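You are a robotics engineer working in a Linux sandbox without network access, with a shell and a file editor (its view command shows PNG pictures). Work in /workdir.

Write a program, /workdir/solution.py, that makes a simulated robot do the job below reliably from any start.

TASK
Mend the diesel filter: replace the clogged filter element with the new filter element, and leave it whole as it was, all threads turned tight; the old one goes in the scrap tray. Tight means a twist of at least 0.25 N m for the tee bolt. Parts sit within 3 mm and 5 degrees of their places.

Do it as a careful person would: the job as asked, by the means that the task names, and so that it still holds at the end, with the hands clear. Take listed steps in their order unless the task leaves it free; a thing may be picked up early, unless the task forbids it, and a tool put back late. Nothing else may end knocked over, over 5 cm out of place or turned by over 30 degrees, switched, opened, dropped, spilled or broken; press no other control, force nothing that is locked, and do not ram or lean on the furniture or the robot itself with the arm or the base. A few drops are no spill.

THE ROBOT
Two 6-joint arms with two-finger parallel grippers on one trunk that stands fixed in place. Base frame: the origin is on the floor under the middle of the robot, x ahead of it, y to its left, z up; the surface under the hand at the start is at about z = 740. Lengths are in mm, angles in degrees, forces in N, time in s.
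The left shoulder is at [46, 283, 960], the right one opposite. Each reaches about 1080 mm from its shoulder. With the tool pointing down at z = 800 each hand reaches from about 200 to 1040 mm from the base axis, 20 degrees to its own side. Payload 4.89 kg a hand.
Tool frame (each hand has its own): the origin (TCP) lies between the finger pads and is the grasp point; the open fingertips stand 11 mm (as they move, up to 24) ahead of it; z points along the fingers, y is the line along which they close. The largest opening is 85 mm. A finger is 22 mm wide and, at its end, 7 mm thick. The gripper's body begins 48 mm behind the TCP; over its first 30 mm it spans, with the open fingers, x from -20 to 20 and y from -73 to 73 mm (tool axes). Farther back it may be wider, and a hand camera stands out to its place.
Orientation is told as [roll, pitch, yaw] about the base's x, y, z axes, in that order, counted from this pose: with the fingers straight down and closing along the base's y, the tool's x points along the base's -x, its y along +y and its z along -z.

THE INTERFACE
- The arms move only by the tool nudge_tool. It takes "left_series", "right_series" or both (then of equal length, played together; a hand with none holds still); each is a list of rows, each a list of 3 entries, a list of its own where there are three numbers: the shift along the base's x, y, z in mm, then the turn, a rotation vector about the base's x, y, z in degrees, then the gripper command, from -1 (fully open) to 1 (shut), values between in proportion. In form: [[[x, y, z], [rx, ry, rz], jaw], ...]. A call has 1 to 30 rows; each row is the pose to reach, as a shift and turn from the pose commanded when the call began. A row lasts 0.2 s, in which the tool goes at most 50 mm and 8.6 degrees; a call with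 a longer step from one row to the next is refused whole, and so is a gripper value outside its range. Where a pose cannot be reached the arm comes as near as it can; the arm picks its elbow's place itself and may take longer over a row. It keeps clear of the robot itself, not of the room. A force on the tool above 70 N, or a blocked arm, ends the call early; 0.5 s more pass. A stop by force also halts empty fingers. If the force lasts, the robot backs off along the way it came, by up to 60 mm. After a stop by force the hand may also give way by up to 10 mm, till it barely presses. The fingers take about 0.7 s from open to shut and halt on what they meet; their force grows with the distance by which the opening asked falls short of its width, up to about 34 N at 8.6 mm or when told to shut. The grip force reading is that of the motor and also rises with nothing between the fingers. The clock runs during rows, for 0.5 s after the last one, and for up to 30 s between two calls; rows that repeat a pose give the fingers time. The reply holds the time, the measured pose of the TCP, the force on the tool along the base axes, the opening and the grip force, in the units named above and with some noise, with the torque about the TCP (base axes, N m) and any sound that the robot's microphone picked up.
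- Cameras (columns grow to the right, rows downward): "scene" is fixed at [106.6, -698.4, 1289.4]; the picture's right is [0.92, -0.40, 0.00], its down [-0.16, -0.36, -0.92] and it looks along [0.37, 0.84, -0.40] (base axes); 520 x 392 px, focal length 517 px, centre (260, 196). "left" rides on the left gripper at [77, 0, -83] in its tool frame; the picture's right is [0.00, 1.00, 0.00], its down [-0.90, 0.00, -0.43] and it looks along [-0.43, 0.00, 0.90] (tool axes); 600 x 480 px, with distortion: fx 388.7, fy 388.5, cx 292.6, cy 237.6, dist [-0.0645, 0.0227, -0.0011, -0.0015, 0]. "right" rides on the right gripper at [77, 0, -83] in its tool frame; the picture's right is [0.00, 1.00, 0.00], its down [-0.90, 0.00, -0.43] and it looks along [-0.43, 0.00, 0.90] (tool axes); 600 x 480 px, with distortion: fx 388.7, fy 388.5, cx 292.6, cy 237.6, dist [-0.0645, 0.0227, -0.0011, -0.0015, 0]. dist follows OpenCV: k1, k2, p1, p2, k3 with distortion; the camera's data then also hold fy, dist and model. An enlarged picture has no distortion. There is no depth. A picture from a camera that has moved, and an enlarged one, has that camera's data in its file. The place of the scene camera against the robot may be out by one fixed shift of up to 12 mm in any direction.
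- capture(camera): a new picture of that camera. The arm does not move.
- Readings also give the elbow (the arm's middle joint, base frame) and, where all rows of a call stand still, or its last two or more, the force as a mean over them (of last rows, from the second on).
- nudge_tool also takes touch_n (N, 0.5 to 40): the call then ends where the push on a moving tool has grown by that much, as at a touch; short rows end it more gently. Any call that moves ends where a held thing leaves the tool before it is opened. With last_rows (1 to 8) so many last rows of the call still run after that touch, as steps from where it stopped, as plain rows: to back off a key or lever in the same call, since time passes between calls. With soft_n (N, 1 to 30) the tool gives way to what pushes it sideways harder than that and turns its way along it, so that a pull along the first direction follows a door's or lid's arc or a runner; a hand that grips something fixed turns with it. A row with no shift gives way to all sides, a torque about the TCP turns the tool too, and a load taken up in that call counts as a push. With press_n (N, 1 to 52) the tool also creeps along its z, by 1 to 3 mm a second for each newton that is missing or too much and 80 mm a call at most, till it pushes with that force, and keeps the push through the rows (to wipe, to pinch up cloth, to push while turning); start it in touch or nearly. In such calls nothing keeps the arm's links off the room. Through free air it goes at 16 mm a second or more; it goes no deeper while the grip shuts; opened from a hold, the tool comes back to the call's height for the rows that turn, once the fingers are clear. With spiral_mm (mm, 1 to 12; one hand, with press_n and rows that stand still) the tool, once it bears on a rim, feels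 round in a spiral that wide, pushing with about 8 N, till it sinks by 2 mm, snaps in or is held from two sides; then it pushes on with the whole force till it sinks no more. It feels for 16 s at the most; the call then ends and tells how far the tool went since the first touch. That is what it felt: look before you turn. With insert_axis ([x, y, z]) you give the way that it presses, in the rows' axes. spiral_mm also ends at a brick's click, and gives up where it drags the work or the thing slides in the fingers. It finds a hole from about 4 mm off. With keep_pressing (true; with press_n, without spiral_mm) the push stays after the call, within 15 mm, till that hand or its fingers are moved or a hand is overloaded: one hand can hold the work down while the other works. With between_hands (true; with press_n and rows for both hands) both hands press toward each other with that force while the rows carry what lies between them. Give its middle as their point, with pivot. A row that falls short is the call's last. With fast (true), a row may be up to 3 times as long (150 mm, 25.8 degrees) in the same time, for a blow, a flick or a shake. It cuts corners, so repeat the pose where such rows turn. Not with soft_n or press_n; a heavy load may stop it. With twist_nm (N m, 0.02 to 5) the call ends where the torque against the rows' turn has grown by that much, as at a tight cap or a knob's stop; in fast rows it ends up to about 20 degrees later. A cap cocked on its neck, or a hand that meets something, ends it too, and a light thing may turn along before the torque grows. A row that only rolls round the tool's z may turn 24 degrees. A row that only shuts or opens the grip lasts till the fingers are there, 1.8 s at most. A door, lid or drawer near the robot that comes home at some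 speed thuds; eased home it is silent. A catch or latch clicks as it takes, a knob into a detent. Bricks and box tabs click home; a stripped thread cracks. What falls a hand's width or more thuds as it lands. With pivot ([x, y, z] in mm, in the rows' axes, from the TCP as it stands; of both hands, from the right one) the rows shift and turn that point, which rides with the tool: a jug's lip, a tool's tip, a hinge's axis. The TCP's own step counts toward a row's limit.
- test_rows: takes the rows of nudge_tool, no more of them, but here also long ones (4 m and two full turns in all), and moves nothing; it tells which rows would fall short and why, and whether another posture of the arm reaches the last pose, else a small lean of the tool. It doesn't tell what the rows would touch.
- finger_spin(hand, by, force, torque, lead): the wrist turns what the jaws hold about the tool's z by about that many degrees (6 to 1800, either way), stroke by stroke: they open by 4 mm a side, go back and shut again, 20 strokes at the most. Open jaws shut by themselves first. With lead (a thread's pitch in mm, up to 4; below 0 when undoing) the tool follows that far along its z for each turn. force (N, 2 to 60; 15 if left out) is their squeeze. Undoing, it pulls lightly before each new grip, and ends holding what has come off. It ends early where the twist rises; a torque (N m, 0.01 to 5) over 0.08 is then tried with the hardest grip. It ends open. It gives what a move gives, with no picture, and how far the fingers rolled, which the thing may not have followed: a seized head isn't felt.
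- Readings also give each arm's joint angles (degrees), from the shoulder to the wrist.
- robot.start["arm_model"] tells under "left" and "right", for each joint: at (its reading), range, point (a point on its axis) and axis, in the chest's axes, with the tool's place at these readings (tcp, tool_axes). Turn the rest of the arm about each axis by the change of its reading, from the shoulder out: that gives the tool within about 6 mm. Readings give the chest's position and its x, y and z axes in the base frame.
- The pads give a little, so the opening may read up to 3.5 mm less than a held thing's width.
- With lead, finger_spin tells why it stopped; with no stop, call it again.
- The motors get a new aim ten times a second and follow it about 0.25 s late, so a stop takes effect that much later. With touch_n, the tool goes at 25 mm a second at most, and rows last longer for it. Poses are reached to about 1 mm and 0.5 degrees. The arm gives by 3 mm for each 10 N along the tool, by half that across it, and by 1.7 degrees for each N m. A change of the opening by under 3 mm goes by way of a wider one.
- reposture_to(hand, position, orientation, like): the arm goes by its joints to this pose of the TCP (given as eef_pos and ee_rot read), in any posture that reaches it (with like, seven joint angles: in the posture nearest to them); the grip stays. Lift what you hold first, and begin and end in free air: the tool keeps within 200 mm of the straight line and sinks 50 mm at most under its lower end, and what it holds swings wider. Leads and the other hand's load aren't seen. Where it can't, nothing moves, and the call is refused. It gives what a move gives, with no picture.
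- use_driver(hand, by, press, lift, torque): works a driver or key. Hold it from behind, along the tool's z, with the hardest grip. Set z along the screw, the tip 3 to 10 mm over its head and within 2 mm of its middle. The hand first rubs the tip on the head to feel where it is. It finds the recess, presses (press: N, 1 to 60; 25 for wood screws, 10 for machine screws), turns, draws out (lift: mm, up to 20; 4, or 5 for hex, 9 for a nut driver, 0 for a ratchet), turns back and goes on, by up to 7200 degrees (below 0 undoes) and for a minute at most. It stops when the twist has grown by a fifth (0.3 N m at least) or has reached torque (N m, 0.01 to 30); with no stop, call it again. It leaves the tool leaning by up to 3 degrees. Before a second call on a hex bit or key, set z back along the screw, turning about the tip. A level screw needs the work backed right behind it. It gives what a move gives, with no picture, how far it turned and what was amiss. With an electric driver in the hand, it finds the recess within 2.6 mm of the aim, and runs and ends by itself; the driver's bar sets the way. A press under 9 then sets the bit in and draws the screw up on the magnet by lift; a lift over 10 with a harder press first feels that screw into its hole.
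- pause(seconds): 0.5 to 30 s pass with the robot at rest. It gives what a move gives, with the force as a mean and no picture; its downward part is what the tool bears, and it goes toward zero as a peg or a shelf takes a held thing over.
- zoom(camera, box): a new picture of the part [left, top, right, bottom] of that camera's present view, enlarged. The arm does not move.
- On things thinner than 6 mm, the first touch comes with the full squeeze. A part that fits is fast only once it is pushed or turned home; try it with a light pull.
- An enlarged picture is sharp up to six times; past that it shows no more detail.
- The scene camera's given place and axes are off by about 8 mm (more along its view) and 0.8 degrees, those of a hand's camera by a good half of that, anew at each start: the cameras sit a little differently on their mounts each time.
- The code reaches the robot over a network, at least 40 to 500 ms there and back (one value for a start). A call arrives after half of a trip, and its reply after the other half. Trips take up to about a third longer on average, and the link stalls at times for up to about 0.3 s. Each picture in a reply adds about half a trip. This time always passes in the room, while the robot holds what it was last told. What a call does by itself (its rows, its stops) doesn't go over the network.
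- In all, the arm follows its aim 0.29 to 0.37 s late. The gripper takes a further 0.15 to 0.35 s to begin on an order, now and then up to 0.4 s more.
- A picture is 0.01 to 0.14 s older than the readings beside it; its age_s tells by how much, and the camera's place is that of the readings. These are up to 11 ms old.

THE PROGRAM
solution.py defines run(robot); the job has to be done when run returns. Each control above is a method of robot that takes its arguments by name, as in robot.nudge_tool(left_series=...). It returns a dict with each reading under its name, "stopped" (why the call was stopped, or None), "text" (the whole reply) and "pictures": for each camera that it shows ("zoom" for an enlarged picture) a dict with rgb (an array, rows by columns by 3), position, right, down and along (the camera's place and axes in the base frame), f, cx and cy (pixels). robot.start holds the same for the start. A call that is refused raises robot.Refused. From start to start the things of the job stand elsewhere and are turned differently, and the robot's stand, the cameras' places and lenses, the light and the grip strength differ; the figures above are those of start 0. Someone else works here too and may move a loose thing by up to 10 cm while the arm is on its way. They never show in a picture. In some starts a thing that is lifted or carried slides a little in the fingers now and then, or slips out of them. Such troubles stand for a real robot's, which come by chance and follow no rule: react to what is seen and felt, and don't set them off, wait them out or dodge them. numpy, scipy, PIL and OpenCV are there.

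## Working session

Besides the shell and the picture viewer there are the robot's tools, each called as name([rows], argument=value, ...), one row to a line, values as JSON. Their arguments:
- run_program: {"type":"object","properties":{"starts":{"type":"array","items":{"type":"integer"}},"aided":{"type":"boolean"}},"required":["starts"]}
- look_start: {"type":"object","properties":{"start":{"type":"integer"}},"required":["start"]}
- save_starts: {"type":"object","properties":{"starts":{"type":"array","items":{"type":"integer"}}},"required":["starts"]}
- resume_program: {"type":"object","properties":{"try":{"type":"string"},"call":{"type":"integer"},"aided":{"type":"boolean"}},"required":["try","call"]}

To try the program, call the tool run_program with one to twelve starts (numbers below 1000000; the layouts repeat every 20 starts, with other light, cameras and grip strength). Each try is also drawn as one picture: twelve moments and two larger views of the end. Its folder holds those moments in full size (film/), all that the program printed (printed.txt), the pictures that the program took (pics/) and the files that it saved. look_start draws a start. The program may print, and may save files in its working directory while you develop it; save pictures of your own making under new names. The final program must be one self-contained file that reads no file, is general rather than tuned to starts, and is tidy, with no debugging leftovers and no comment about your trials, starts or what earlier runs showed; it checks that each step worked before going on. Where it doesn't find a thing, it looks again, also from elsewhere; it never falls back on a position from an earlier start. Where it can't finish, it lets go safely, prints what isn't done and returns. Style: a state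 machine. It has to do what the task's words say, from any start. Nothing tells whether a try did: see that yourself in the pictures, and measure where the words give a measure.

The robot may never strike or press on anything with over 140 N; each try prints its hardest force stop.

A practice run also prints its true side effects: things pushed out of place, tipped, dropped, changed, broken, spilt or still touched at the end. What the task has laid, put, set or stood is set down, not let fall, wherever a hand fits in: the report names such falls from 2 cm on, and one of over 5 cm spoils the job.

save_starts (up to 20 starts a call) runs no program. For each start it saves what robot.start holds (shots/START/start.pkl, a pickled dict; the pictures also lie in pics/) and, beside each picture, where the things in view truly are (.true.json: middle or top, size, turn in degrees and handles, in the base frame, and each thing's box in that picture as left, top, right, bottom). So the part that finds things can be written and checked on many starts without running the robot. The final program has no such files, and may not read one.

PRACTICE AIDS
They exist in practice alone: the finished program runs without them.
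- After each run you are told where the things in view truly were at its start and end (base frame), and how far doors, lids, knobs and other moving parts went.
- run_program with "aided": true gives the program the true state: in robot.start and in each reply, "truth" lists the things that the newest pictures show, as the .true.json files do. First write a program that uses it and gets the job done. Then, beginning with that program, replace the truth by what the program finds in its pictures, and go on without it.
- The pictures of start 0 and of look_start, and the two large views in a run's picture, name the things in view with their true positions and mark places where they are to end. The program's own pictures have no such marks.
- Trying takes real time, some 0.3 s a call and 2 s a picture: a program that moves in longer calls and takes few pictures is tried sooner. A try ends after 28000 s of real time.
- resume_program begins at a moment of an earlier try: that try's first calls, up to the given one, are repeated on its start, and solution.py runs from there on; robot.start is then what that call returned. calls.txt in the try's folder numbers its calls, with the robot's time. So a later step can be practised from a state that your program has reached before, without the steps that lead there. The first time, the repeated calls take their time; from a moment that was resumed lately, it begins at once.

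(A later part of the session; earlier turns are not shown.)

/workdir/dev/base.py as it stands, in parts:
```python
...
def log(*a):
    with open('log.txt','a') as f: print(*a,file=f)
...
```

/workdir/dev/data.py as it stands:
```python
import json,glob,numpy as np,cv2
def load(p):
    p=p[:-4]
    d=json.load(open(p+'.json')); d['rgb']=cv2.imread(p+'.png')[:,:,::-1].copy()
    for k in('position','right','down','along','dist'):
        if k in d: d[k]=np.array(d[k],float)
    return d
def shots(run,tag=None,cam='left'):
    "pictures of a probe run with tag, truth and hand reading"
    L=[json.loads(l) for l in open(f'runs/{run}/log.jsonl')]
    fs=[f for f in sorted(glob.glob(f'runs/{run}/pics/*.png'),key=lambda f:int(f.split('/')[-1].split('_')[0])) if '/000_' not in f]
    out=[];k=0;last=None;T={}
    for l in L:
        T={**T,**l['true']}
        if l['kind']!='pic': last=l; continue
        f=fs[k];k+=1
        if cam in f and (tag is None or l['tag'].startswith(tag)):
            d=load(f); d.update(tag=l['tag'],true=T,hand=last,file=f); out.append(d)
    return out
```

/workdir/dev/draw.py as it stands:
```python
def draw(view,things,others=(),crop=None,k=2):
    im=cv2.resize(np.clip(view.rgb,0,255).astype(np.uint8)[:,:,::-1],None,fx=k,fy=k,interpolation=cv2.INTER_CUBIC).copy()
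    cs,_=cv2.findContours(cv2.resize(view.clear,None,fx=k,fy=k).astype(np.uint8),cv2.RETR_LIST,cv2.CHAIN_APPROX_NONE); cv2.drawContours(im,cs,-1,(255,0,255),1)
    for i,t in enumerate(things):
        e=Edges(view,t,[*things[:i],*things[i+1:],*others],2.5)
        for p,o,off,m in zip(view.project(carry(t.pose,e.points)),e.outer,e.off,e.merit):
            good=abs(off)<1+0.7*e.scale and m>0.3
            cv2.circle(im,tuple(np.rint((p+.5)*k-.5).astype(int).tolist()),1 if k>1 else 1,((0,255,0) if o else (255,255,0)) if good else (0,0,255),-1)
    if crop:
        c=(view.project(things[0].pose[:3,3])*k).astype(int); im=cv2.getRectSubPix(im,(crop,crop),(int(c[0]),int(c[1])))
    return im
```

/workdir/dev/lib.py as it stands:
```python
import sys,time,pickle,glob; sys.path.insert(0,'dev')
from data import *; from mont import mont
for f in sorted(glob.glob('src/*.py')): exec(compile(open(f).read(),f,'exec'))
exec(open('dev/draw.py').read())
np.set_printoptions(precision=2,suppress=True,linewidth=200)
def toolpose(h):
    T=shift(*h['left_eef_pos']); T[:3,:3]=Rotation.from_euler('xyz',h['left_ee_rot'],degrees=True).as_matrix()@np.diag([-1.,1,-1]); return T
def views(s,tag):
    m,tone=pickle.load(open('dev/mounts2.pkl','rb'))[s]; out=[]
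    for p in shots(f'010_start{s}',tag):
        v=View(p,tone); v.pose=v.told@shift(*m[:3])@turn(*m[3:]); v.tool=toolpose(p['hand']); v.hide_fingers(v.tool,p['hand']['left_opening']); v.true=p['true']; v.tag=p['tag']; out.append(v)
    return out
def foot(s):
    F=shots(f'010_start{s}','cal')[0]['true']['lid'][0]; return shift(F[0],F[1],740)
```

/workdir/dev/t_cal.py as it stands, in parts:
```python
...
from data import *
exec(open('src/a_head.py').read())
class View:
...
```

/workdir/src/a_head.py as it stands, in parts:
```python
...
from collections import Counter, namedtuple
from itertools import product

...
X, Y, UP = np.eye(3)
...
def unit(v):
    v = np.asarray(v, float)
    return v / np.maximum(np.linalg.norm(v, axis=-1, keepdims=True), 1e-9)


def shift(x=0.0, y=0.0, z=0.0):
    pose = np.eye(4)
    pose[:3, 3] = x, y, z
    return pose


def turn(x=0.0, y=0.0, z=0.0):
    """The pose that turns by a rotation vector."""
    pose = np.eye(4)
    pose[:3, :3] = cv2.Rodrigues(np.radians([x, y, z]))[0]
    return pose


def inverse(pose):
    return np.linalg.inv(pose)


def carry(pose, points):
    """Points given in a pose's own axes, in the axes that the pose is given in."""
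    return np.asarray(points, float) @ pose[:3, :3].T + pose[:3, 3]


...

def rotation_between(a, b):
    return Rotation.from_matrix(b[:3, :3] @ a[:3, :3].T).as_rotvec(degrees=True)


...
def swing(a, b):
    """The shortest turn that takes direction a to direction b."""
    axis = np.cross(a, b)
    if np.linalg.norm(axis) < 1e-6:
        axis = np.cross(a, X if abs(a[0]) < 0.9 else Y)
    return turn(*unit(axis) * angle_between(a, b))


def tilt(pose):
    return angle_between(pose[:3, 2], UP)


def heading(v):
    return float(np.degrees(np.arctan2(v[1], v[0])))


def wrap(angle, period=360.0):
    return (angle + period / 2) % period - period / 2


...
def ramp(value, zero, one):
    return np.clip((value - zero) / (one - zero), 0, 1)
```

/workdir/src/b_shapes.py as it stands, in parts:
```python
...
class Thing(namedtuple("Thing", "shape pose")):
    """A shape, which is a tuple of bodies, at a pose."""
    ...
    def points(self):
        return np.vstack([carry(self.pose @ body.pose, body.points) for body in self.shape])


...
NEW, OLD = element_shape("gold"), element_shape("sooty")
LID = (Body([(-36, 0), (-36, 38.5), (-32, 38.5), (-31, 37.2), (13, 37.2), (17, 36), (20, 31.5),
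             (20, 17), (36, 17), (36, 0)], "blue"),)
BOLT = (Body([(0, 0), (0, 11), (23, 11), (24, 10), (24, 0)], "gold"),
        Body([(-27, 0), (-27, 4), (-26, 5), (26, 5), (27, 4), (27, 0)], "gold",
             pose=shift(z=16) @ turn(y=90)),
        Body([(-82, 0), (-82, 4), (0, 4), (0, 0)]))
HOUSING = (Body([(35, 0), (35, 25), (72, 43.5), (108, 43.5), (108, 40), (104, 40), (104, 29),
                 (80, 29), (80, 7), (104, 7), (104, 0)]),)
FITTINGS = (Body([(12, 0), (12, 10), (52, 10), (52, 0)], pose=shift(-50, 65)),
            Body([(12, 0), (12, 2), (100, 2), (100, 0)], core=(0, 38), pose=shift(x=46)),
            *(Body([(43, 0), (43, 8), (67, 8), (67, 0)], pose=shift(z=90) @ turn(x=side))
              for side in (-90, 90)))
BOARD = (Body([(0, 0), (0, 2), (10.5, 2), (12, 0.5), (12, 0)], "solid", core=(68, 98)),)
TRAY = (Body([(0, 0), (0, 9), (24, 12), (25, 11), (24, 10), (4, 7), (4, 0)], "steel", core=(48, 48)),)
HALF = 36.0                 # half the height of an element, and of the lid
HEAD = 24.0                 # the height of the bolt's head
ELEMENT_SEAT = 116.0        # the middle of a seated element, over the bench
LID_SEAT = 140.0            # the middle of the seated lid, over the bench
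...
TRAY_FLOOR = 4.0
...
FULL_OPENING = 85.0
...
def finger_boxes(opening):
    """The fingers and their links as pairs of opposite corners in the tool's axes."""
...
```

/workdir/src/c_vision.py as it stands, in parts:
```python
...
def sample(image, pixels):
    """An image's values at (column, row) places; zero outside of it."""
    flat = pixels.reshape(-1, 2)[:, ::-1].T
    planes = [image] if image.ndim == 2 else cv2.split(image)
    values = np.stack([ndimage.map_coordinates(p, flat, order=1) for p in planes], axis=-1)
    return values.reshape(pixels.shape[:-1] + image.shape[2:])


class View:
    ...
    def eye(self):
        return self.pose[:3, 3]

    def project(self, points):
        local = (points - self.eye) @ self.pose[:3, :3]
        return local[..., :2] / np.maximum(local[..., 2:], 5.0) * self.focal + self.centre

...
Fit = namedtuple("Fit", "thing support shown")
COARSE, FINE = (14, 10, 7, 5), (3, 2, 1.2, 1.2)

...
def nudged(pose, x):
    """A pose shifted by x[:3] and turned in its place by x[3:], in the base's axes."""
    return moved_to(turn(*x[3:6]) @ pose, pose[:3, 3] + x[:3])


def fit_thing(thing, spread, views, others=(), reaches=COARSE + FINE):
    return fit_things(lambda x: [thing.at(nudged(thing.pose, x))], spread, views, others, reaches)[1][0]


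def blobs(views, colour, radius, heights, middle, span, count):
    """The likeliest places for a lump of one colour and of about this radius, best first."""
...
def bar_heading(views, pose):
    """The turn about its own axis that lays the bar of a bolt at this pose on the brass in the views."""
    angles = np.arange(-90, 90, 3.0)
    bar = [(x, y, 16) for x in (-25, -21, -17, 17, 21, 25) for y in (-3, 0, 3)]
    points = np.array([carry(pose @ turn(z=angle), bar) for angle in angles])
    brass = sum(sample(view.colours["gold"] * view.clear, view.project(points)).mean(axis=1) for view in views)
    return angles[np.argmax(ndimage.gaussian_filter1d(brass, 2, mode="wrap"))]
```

View /workdir/view/a.png

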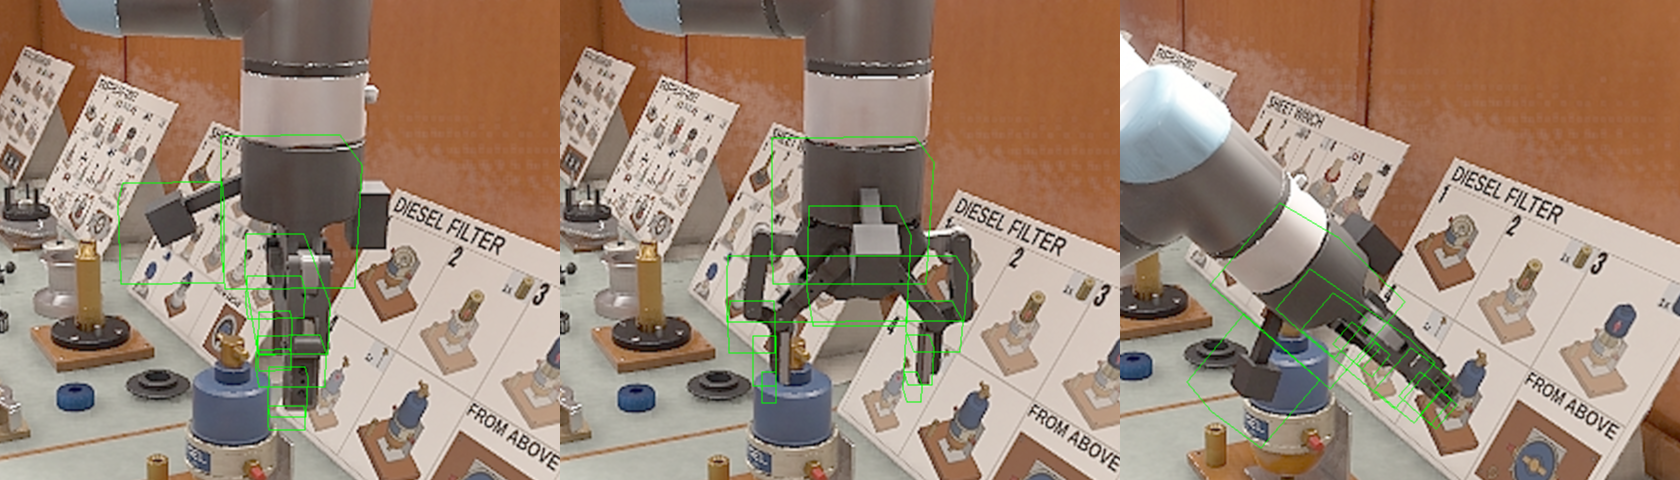

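```bash
cd /workdir && python - <<'E'
import json
for s in (3,10):
    L=[json.loads(l) for l in open(f'runs/010_start{s}/log.jsonl')]
    k=[i for i,l in enumerate(L) if l.get('stopped') and 'left the tool' in l['stopped']][0]
    for l in L[k-5:k+4]: print(s,l['kind'],l.get('time'),l.get('left_eef_pos'),l.get('left_opening'),l.get('left_finger_force'),l['true'].get('lid'),l.get('heard'),(l.get('stopped') or '')[:30])
E
cat > src/d_arm.py <<'E'


# ---------------------------------------------------------------- the arm

DOWN = np.diag([-1.0, 1.0, -1.0, 1.0])
FREE, LOADED, GENTLE = 40.0, 20.0, 3.0      # mm for each row
TOUCH = 4.0                                 # N


class Setback(Exception):
    """A step did not work out."""


def pointing_down(position, yaw=0.0, lean=(0, 0)):
    return shift(*position) @ turn(*lean) @ turn(z=yaw) @ DOWN


def bearing_of(tool):
    """The yaw and the lean that pointing_down takes; the yaw is counted as the wrist reaches it."""
    lean = swing(-UP, tool[:3, 2])
    yaw = wrap(heading(-(lean.T @ tool)[:3, 0]) + 30) - 30
    return np.array([yaw, *rotation_between(np.eye(4), lean)[:2]])


def line(start, goal, step):
    """Tool poses from start to goal that gather and lose speed gradually."""
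    first, last = (np.r_[tool[:3, 3], bearing_of(tool)] for tool in (start, goal))
    change = last - first
    count = 3 + int(max(np.linalg.norm(change[:3]) / step, abs(change[3:]).sum() / 8))
    pace = np.minimum(np.minimum(np.arange(count), np.arange(count)[::-1]) + 1, 3)
    return [pointing_down(x[:3], x[3], x[4:]) for x in first + np.outer(pace.cumsum() / pace.sum(), change)]


class Arm:
    """One arm with its gripper and its latest readings."""

    def __init__(self, robot, side):
        self.robot, self.side, self.reply = robot, side, robot.start
        self.shoulder = np.array(robot.start["arm_model"][side]["point"][1]) + robot.start["chest position"]
        self.jaw = -1.0
        self.held_width = None

    @property
    def pose(self):
        pose = shift(*self.reply[f"{self.side}_eef_pos"])
        pose[:3, :3] = Rotation.from_euler("xyz", self.reply[f"{self.side}_ee_rot"], degrees=True).as_matrix()
        return pose @ DOWN

    @property
    def opening(self):
        return self.reply[f"{self.side}_opening"]

    @property
    def pull(self):
        """The downward force on the tool."""
        return -self.reply.get(f"{self.side}_mean force", self.reply[f"{self.side}_ft_force"])[2]

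    def _rows(self, start, poses):
        rows, before = [], np.zeros(3)
        for pose in poses:
            rotation = rotation_between(start, pose)
            if np.linalg.norm(rotation - before) > 180:
                rotation -= 360 * unit(rotation)
            rows.append([(pose[:3, 3] - start[:3, 3]).tolist(), rotation.tolist(), self.jaw])
            before = rotation
        return {f"{self.side}_series": rows}

    def _play(self, poses, **options):
        """Moves through the poses; tells whether a touch or a twist that was asked for ended it."""
        poses = [self.pose, *poses]
        for i in range(0, len(poses) - 1, 30):
            self.reply = self.robot.nudge_tool(**self._rows(poses[i], poses[i + 1:i + 31]), **options)
            stopped = self.reply["stopped"] or ""
            if self.held_width and ("left the tool" in stopped or self.opening < self.held_width - 5):
                self.held_width = None
                raise Setback("the part slipped out of the fingers")
            if options and "asked" in stopped:
                return True
            if stopped:
                raise Setback(stopped)
        return False

    def can_follow(self, corners):
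        corners = [self.pose, *corners]
        poses = [pose for a, b in zip(corners, corners[1:]) for pose in line(a, b, 100)[::-6][::-1]]
        return "short" not in self.robot.test_rows(**self._rows(self.pose, poses))["text"]

    def go(self, goal, step=FREE):
        self._play([*line(self.pose, goal, step), goal])
        if np.linalg.norm(self.pose[:3, 3] - goal[:3, 3]) > 8 or np.linalg.norm(rotation_between(self.pose, goal)) > 4:
            raise Setback("the arm fell short of its aim")

    def settle(self, goal):
        """Goes to a pose close by, more exactly."""
        for _ in range(3):
            if np.linalg.norm(self.pose[:3, 3] - goal[:3, 3]) + np.linalg.norm(rotation_between(self.pose, goal)) > 0.6:
                self.go(goal, LOADED)

    def feel(self, goal, force=TOUCH):
        """Goes slowly toward a pose; tells whether the hand touched something."""
        return self._play(line(self.pose, goal, GENTLE), touch_n=force)

    def roll(self, yaw, position, step=22.5, **options):
        """Turns the upright hand to a yaw while it shifts a little; tells whether a twist ended it."""
        start = self.pose
        angle, way = yaw - bearing_of(start)[0], position - start[:3, 3]
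        shares = [*np.linspace(0, 1, 2 + int(abs(angle) / step))[1:], 1, 1]
        return self._play([nudged(start, share * np.r_[way, 0, 0, angle]) for share in shares], **options)

    def open(self, opening=FULL_OPENING):
        self.held_width = None
        jaw = 1 - 2 * opening / FULL_OPENING
        if jaw != self.jaw:
            self.jaw = jaw
            self._play([self.pose])

    def grip(self, width):
        """Shuts the fingers; tells whether they hold something of that width."""
        self.jaw = 1.0
        self._play([self.pose] * 2)
        if width - 4.5 < self.opening < width + 4:
            self.held_width = self.opening
        return self.held_width is not None

    def bulk(self, tool, opening):
        """Points that fill the hand and the wrist at a tool pose."""
        wrist = carry(tool, (0, 0, -WRIST_LENGTH))
        elbow_axis = unit(np.cross(UP, wrist - self.shoulder))
        axes = np.array([unit(np.cross(elbow_axis, tool[:3, 2])), elbow_axis, tool[:3, 2]])
        return np.vstack([carry(tool, hand_points(round(opening))), wrist + WRIST_POINTS @ axes])
E
cat >> src/b_shapes.py <<'E'


def filled(boxes, spacing):
    return np.array([point for box in boxes for point in
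                     product(*(np.linspace(a, b, 2 + int(abs(b - a) / spacing)) for a, b in zip(*box)))])


@lru_cache
def hand_points(opening):
    """Points that fill the fingers, the gripper's body and the camera, in the tool's axes."""
    reach = max(opening / 2 + 30, 50)
    body = [((-20, -reach, -78), (20, reach, -48)), ((-38, -38, -150), (38, 38, -78)),
            ((-56, -20, -120), (97, 20, -78))]
    return np.vstack([filled(finger_boxes(opening), 9), filled(body, 18)])


WRIST_LENGTH = 242.0
WRIST_POINTS = filled([((-45, -45, -45), (45, 45, 90)), ((50, -50, -45), (150, 185, 45))], 40)
E
cat > src/e_scene.py <<'E'


# ---------------------------------------------------------------- the scene

SHAPES = {"lid": LID, "bolt": BOLT, "tray": TRAY, "clogged element": OLD, "new element": NEW}
SEATS = {"lid": LID_SEAT, "bolt": LID_SEAT + HALF, "clogged element": ELEMENT_SEAT, "new element": ELEMENT_SEAT}


class Clutter:
    """The room taken by what has no model: all that no view has seen bare bench through."""

    CELL, SPAN, TALL, WALL = 6.0, np.array([330, 480, 0]), 100.0, 280.0

    def __init__(self, views, foot, known):
        self.low = foot[:3, 3] - self.SPAN
        size = ((2 * self.SPAN + (self.WALL + 40) * UP) / self.CELL).astype(int)
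        cells = self.low + self.CELL * np.stack(np.indices(size), axis=-1)
        near = cells[:, :, :int(self.TALL / self.CELL)]
        free = np.any([sample(cv2.blur(view.colours["bench"], (5, 5)) * view.clear, view.project(near)) > 0.5
                       for view in views], axis=0)
        heights = np.where(free.any(axis=2), self.CELL * free.argmax(axis=2), self.TALL)
        heights[np.any([thing.distance(near).min(axis=2) < 18 for thing in known], axis=0)] = 0
        heights = ndimage.grey_opening(heights, 3)
        patches, count = ndimage.label(ndimage.binary_opening(heights <= self.CELL, iterations=2))
        self.bare = patches == 1 + np.argmax(np.bincount(patches.ravel(), minlength=2)[1:])
        self.places = cells[:, :, 0]
        ahead = self.places[..., 0]
        back = ndimage.maximum_filter1d(np.where(self.bare, ahead, foot[0, 3]).max(axis=0), 5)
        self.heights = np.maximum(heights, np.minimum(1.5 * (ahead - back), self.WALL))
        taken = cells[..., 2] - self.low[2] < np.where(self.bare, 0, self.heights)[..., None]
        self.distances = self.CELL * (ndimage.distance_transform_edt(~taken) - ndimage.distance_transform_edt(taken))

    def distance(self, points):
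        cells = np.moveaxis((points - self.low) / self.CELL, -1, 0)
        return ndimage.map_coordinates(self.distances, cells, order=1, mode="nearest")


class Scene:
    """Where the filter stands, and where each loose thing was last seen."""

    def __init__(self, foot):
        self.foot, self.level = foot, foot[2, 3]
        self.fixtures = [Thing(shape, foot) for shape in (HOUSING, FITTINGS, BOARD)]
        self.poses = {}
        self.clutter = []

    def things(self, without=()):
        return self.fixtures + [Thing(SHAPES[name], pose) for name, pose in self.poses.items() if name not in without]

    def seat(self, name):
        return raised(self.foot, SEATS[name])

    def seated(self, name):
        pose = self.poses.get(name)
        return pose is not None and np.linalg.norm(pose[:3, 3] - self.seat(name)[:3, 3]) < 3 and tilt(pose) < 4

    def in_tray(self, name):
        x, y, z = carry(inverse(self.poses["tray"]), self.poses[name][:3, 3])
        return max(abs(x), abs(y)) < 36 and z < TRAY_FLOOR + HALF + 4

    def bolt_in_lid(self):
        if "bolt" not in self.poses or "lid" not in self.poses:
            return False
        x, y, z = carry(inverse(self.poses["bolt"]) @ self.poses["lid"], HALF * UP)
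        return np.hypot(x, y) < 8 and -SHANK < z < 6

    def with_riders(self, name):
        """The things that are carried when this one is."""
        return [name, "bolt"] if name == "lid" and self.bolt_in_lid() else [name]

    def risk(self, points, without=()):
        """A measure of how closely points come to the bench and to things; infinite where they meet one."""
        gaps = [points[:, 2].min() - self.level] + [thing.distance(points).min() for thing in self.things(without)]
        if min(gaps) < 1.5:
            return np.inf
        return np.exp(-np.array(gaps + [c.distance(points).min() for c in self.clutter]) / 8).sum()

    def headroom(self, points, without=()):
        """How far points have to be raised to be well clear of everything."""
        obstacles = self.things(without) + self.clutter
        for lift in np.arange(0, 300, 6.0):
            low = points[points[:, 2] + lift < self.level + Clutter.WALL + 15] + lift * UP
            if all(obstacle.distance(low).min(initial=99) > 14 for obstacle in obstacles):
                break
        return lift

    def free_place(self, name):
        """A place on the bench near the filter, with room all round it."""
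        clutter = self.clutter[0]
        room = clutter.CELL * ndimage.distance_transform_edt(clutter.bare)
        for thing in self.things(self.with_riders(name)):
            room = np.minimum(room, thing.distance(clutter.places + 10 * UP))
        merit = np.minimum(room, 80) - 0.1 * np.linalg.norm(clutter.places - self.foot[:3, 3], axis=-1)
        return shift(*clutter.places.reshape(-1, 3)[np.argmax(merit)])

    def confirm(self, name, views):
        """Looks for a thing where it is thought to be; it is forgotten if it is not there."""
        if name not in self.poses:
            return False
        thing, others = Thing(SHAPES[name], self.poses.pop(name)), self.things()
        near, far = (fit_thing(thing, (reaches[0], reaches[0], 2, 0, 0, 5), views, others, reaches)
                     for reaches in (FINE, COARSE + FINE))
        fit = far if far.support > max(near.support + 0.1, SURE) else near
        if fit.support > LIKELY:
            self.poses[name] = fit.thing.pose
        return name in self.poses

    def search(self, name, views, middle, span):
        """The best fit of a thing, in any attitude, within a span of some point."""
        shape, others = SHAPES[name], self.things([name])
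        spread = (15, 15, 0, 0, 0, 15) if name == "tray" else (15, 15, 15, 20, 20, 20)
        fits = [fit_thing(Thing(shape, guess), spread, views, others, COARSE + FINE[:2])
                for guess in self._guesses(name, views, middle, span)]
        if name in SEATS:
            fits.append(fit_thing(Thing(shape, self.seat(name)), (1, 1, 0, 0, 0, 0), views, others, FINE))
        best = max(fits, key=self._merit, default=None)
        return best and fit_thing(best.thing, spread, views, others, FINE)

    def _merit(self, fit):
        sunk = self.level - fit.thing.points()[:, 2].min()
        return fit.support * ramp(fit.shown, 0, 0.3) * ramp(sunk, 15, 5)

    def _guesses(self, name, views, middle, span):
        colour = SHAPES[name][0].colour
        if name == "tray":
            spots = blobs(views, colour, 52, [self.level], middle, span, 4)
            return [shift(*spot) @ turn(z=yaw) for spot in spots for yaw in (-30, 0, 30)]
        if name == "bolt":
            slides = [self.poses["lid"] @ shift(z=HALF + out) for out in np.arange(0, SHANK, 10)]
            return [pose @ turn(z=bar_heading(views, pose)) for pose in slides]
        radius, tilts, period = (36, (90, 130), 360) if name == "lid" else (28, (90,), 180)
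        attitudes = [np.eye(4)] + [turn(z=yaw) @ turn(y=lean) for lean in tilts for yaw in range(0, period, 45)]
        spots = blobs(views, colour, radius, self.level + np.arange(27, 200, 10), middle, span, 4)
        return [shift(*spot) @ attitude for spot in spots for attitude in attitudes]

    def note(self, name, pose):
        """Keeps a pose. What is nearly upright is upright, and a round part's y axis is laid level."""
        if "element" in name and tilt(pose) > 90:
            pose = pose @ turn(y=180)
        if tilt(pose) < 4:
            pose = shift(*pose[:3, 3]) @ turn(z=heading(pose[:3, 0]))
        elif name != "bolt":
            pose = shift(*pose[:3, 3]) @ turn(z=heading(pose[:3, 2])) @ turn(y=tilt(pose))
        self.poses[name] = pose
E
python - <<'E'
s=open('src/a_head.py').read()
s=s.replace("from itertools import product","from functools import lru_cache\nfrom itertools import product")
s=s.replace('''def rotation_between''','''def raised(pose, lift):
    return shift(z=lift) @ pose


def rotation_between''')
open('src/a_head.py','w').write(s)
s=open('src/b_shapes.py').read()
s=s.replace("HEAD = 24.0                 # the height of the bolt's head","SHANK = 82.0                # the length of the bolt's shank")
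open('src/b_shapes.py','w').write(s)
s=open('src/c_vision.py').read()
s=s.replace("COARSE, FINE = (14, 10, 7, 5), (3, 2, 1.2, 1.2)","COARSE, FINE = (14, 10, 7, 5), (3, 2, 1.2, 1.2)     # how far edges are looked for, round by round\nLIKELY, SURE = 0.33, 0.6                            # shares of an outline that the pictures bear out")
open('src/c_vision.py','w').write(s)
E
```

```text
3 move 184.3 [569.2, 90.4, 879.6] 84.8 0.2 [[570.0, 90.0, 880.0], -90.0, 0] None 
3 move 186.7 [569.4, 90.3, 879.9] 75.2 31.3 [[570.0, 89.0, 880.0], -90.0, 0] None 
3 pic None None None None [[570.0, 89.0, 880.0], -90.0, 0] None 
3 move 188.8 [570.5, 90.0, 950.2] 75.2 31.4 [[571.0, 89.0, 950.0], -90.0, 0] None 
3 pic None None None None [[571.0, 89.0, 950.0], -90.0, 0] None 
3 move 191.8 [435.1, 100.1, 949.7] 0.1 25.8 [[324.0, 297.0, 49.0], 12.0, 152] thud, thud, thud stopped in row 9 (left hand): 
3 pic None None None None [[351.0, 350.0, 49.0], 13.0, 120] None 
3 move 195.2 [435.2, 100.0, 949.7] 85.6 0.1 [[565.0, 307.0, 37.0], -24.0, 92] None 
3 pic None None None None [[565.0, 307.0, 37.0], -24.0, 92] None 
10 pic None None None None [[335.0, 99.0, 776.0], -36.0, 0] None 
10 move 297.1 [334.5, 100.9, 829.7] 84.6 0.0 [[335.0, 99.0, 776.0], -36.0, 0] None 
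10 move 300.4 [334.8, 97.9, 775.9] 84.6 0.1 [[335.0, 99.0, 776.0], -36.0, 0] None 
10 move 302.9 [334.8, 97.9, 776.1] 75.4 29.7 [[335.0, 98.0, 776.0], -35.0, 0] None 
10 pic None None None None [[335.0, 98.0, 776.0], -35.0, 0] None 
10 move 306.1 [336.7, 99.8, 932.3] 0.1 22.7 [[333.0, 127.0, 776.0], -33.0, 0] None stopped in row 9 (left hand): 
10 pic None None None None [[333.0, 127.0, 776.0], -33.0, 0] None 
10 move 310.1 [336.2, 99.5, 932.8] 85.0 0.1 [[333.0, 127.0, 776.0], -33.0, 0] None 
10 pic None None None None [[333.0, 127.0, 776.0], -33.0, 0] None 
```

```bash
cd /workdir && wc -l src/*.py && python -c "
exec(open('dev/lib.py').read())
print(len(hand_points(85)),len(WRIST_POINTS), bearing_of(pointing_down((0,0,0),-170,(20,10))))"; cat runs/010_start10/calls.txt | tail -8 | cut -c1-300
```

```text
   97 src/a_head.py
  153 src/b_shapes.py
  226 src/c_vision.py
  130 src/d_arm.py
  144 src/e_scene.py
  750 total
904 192 [-170.   20.   10.]
146 302.9 s nudge_tool
147 303.3 s capture
148 306.1 s nudge_tool
149 306.6 s capture
150 310.1 s nudge_tool
151 310.4 s capture
152 312.9 s nudge_tool
153 313.2 s capture
```

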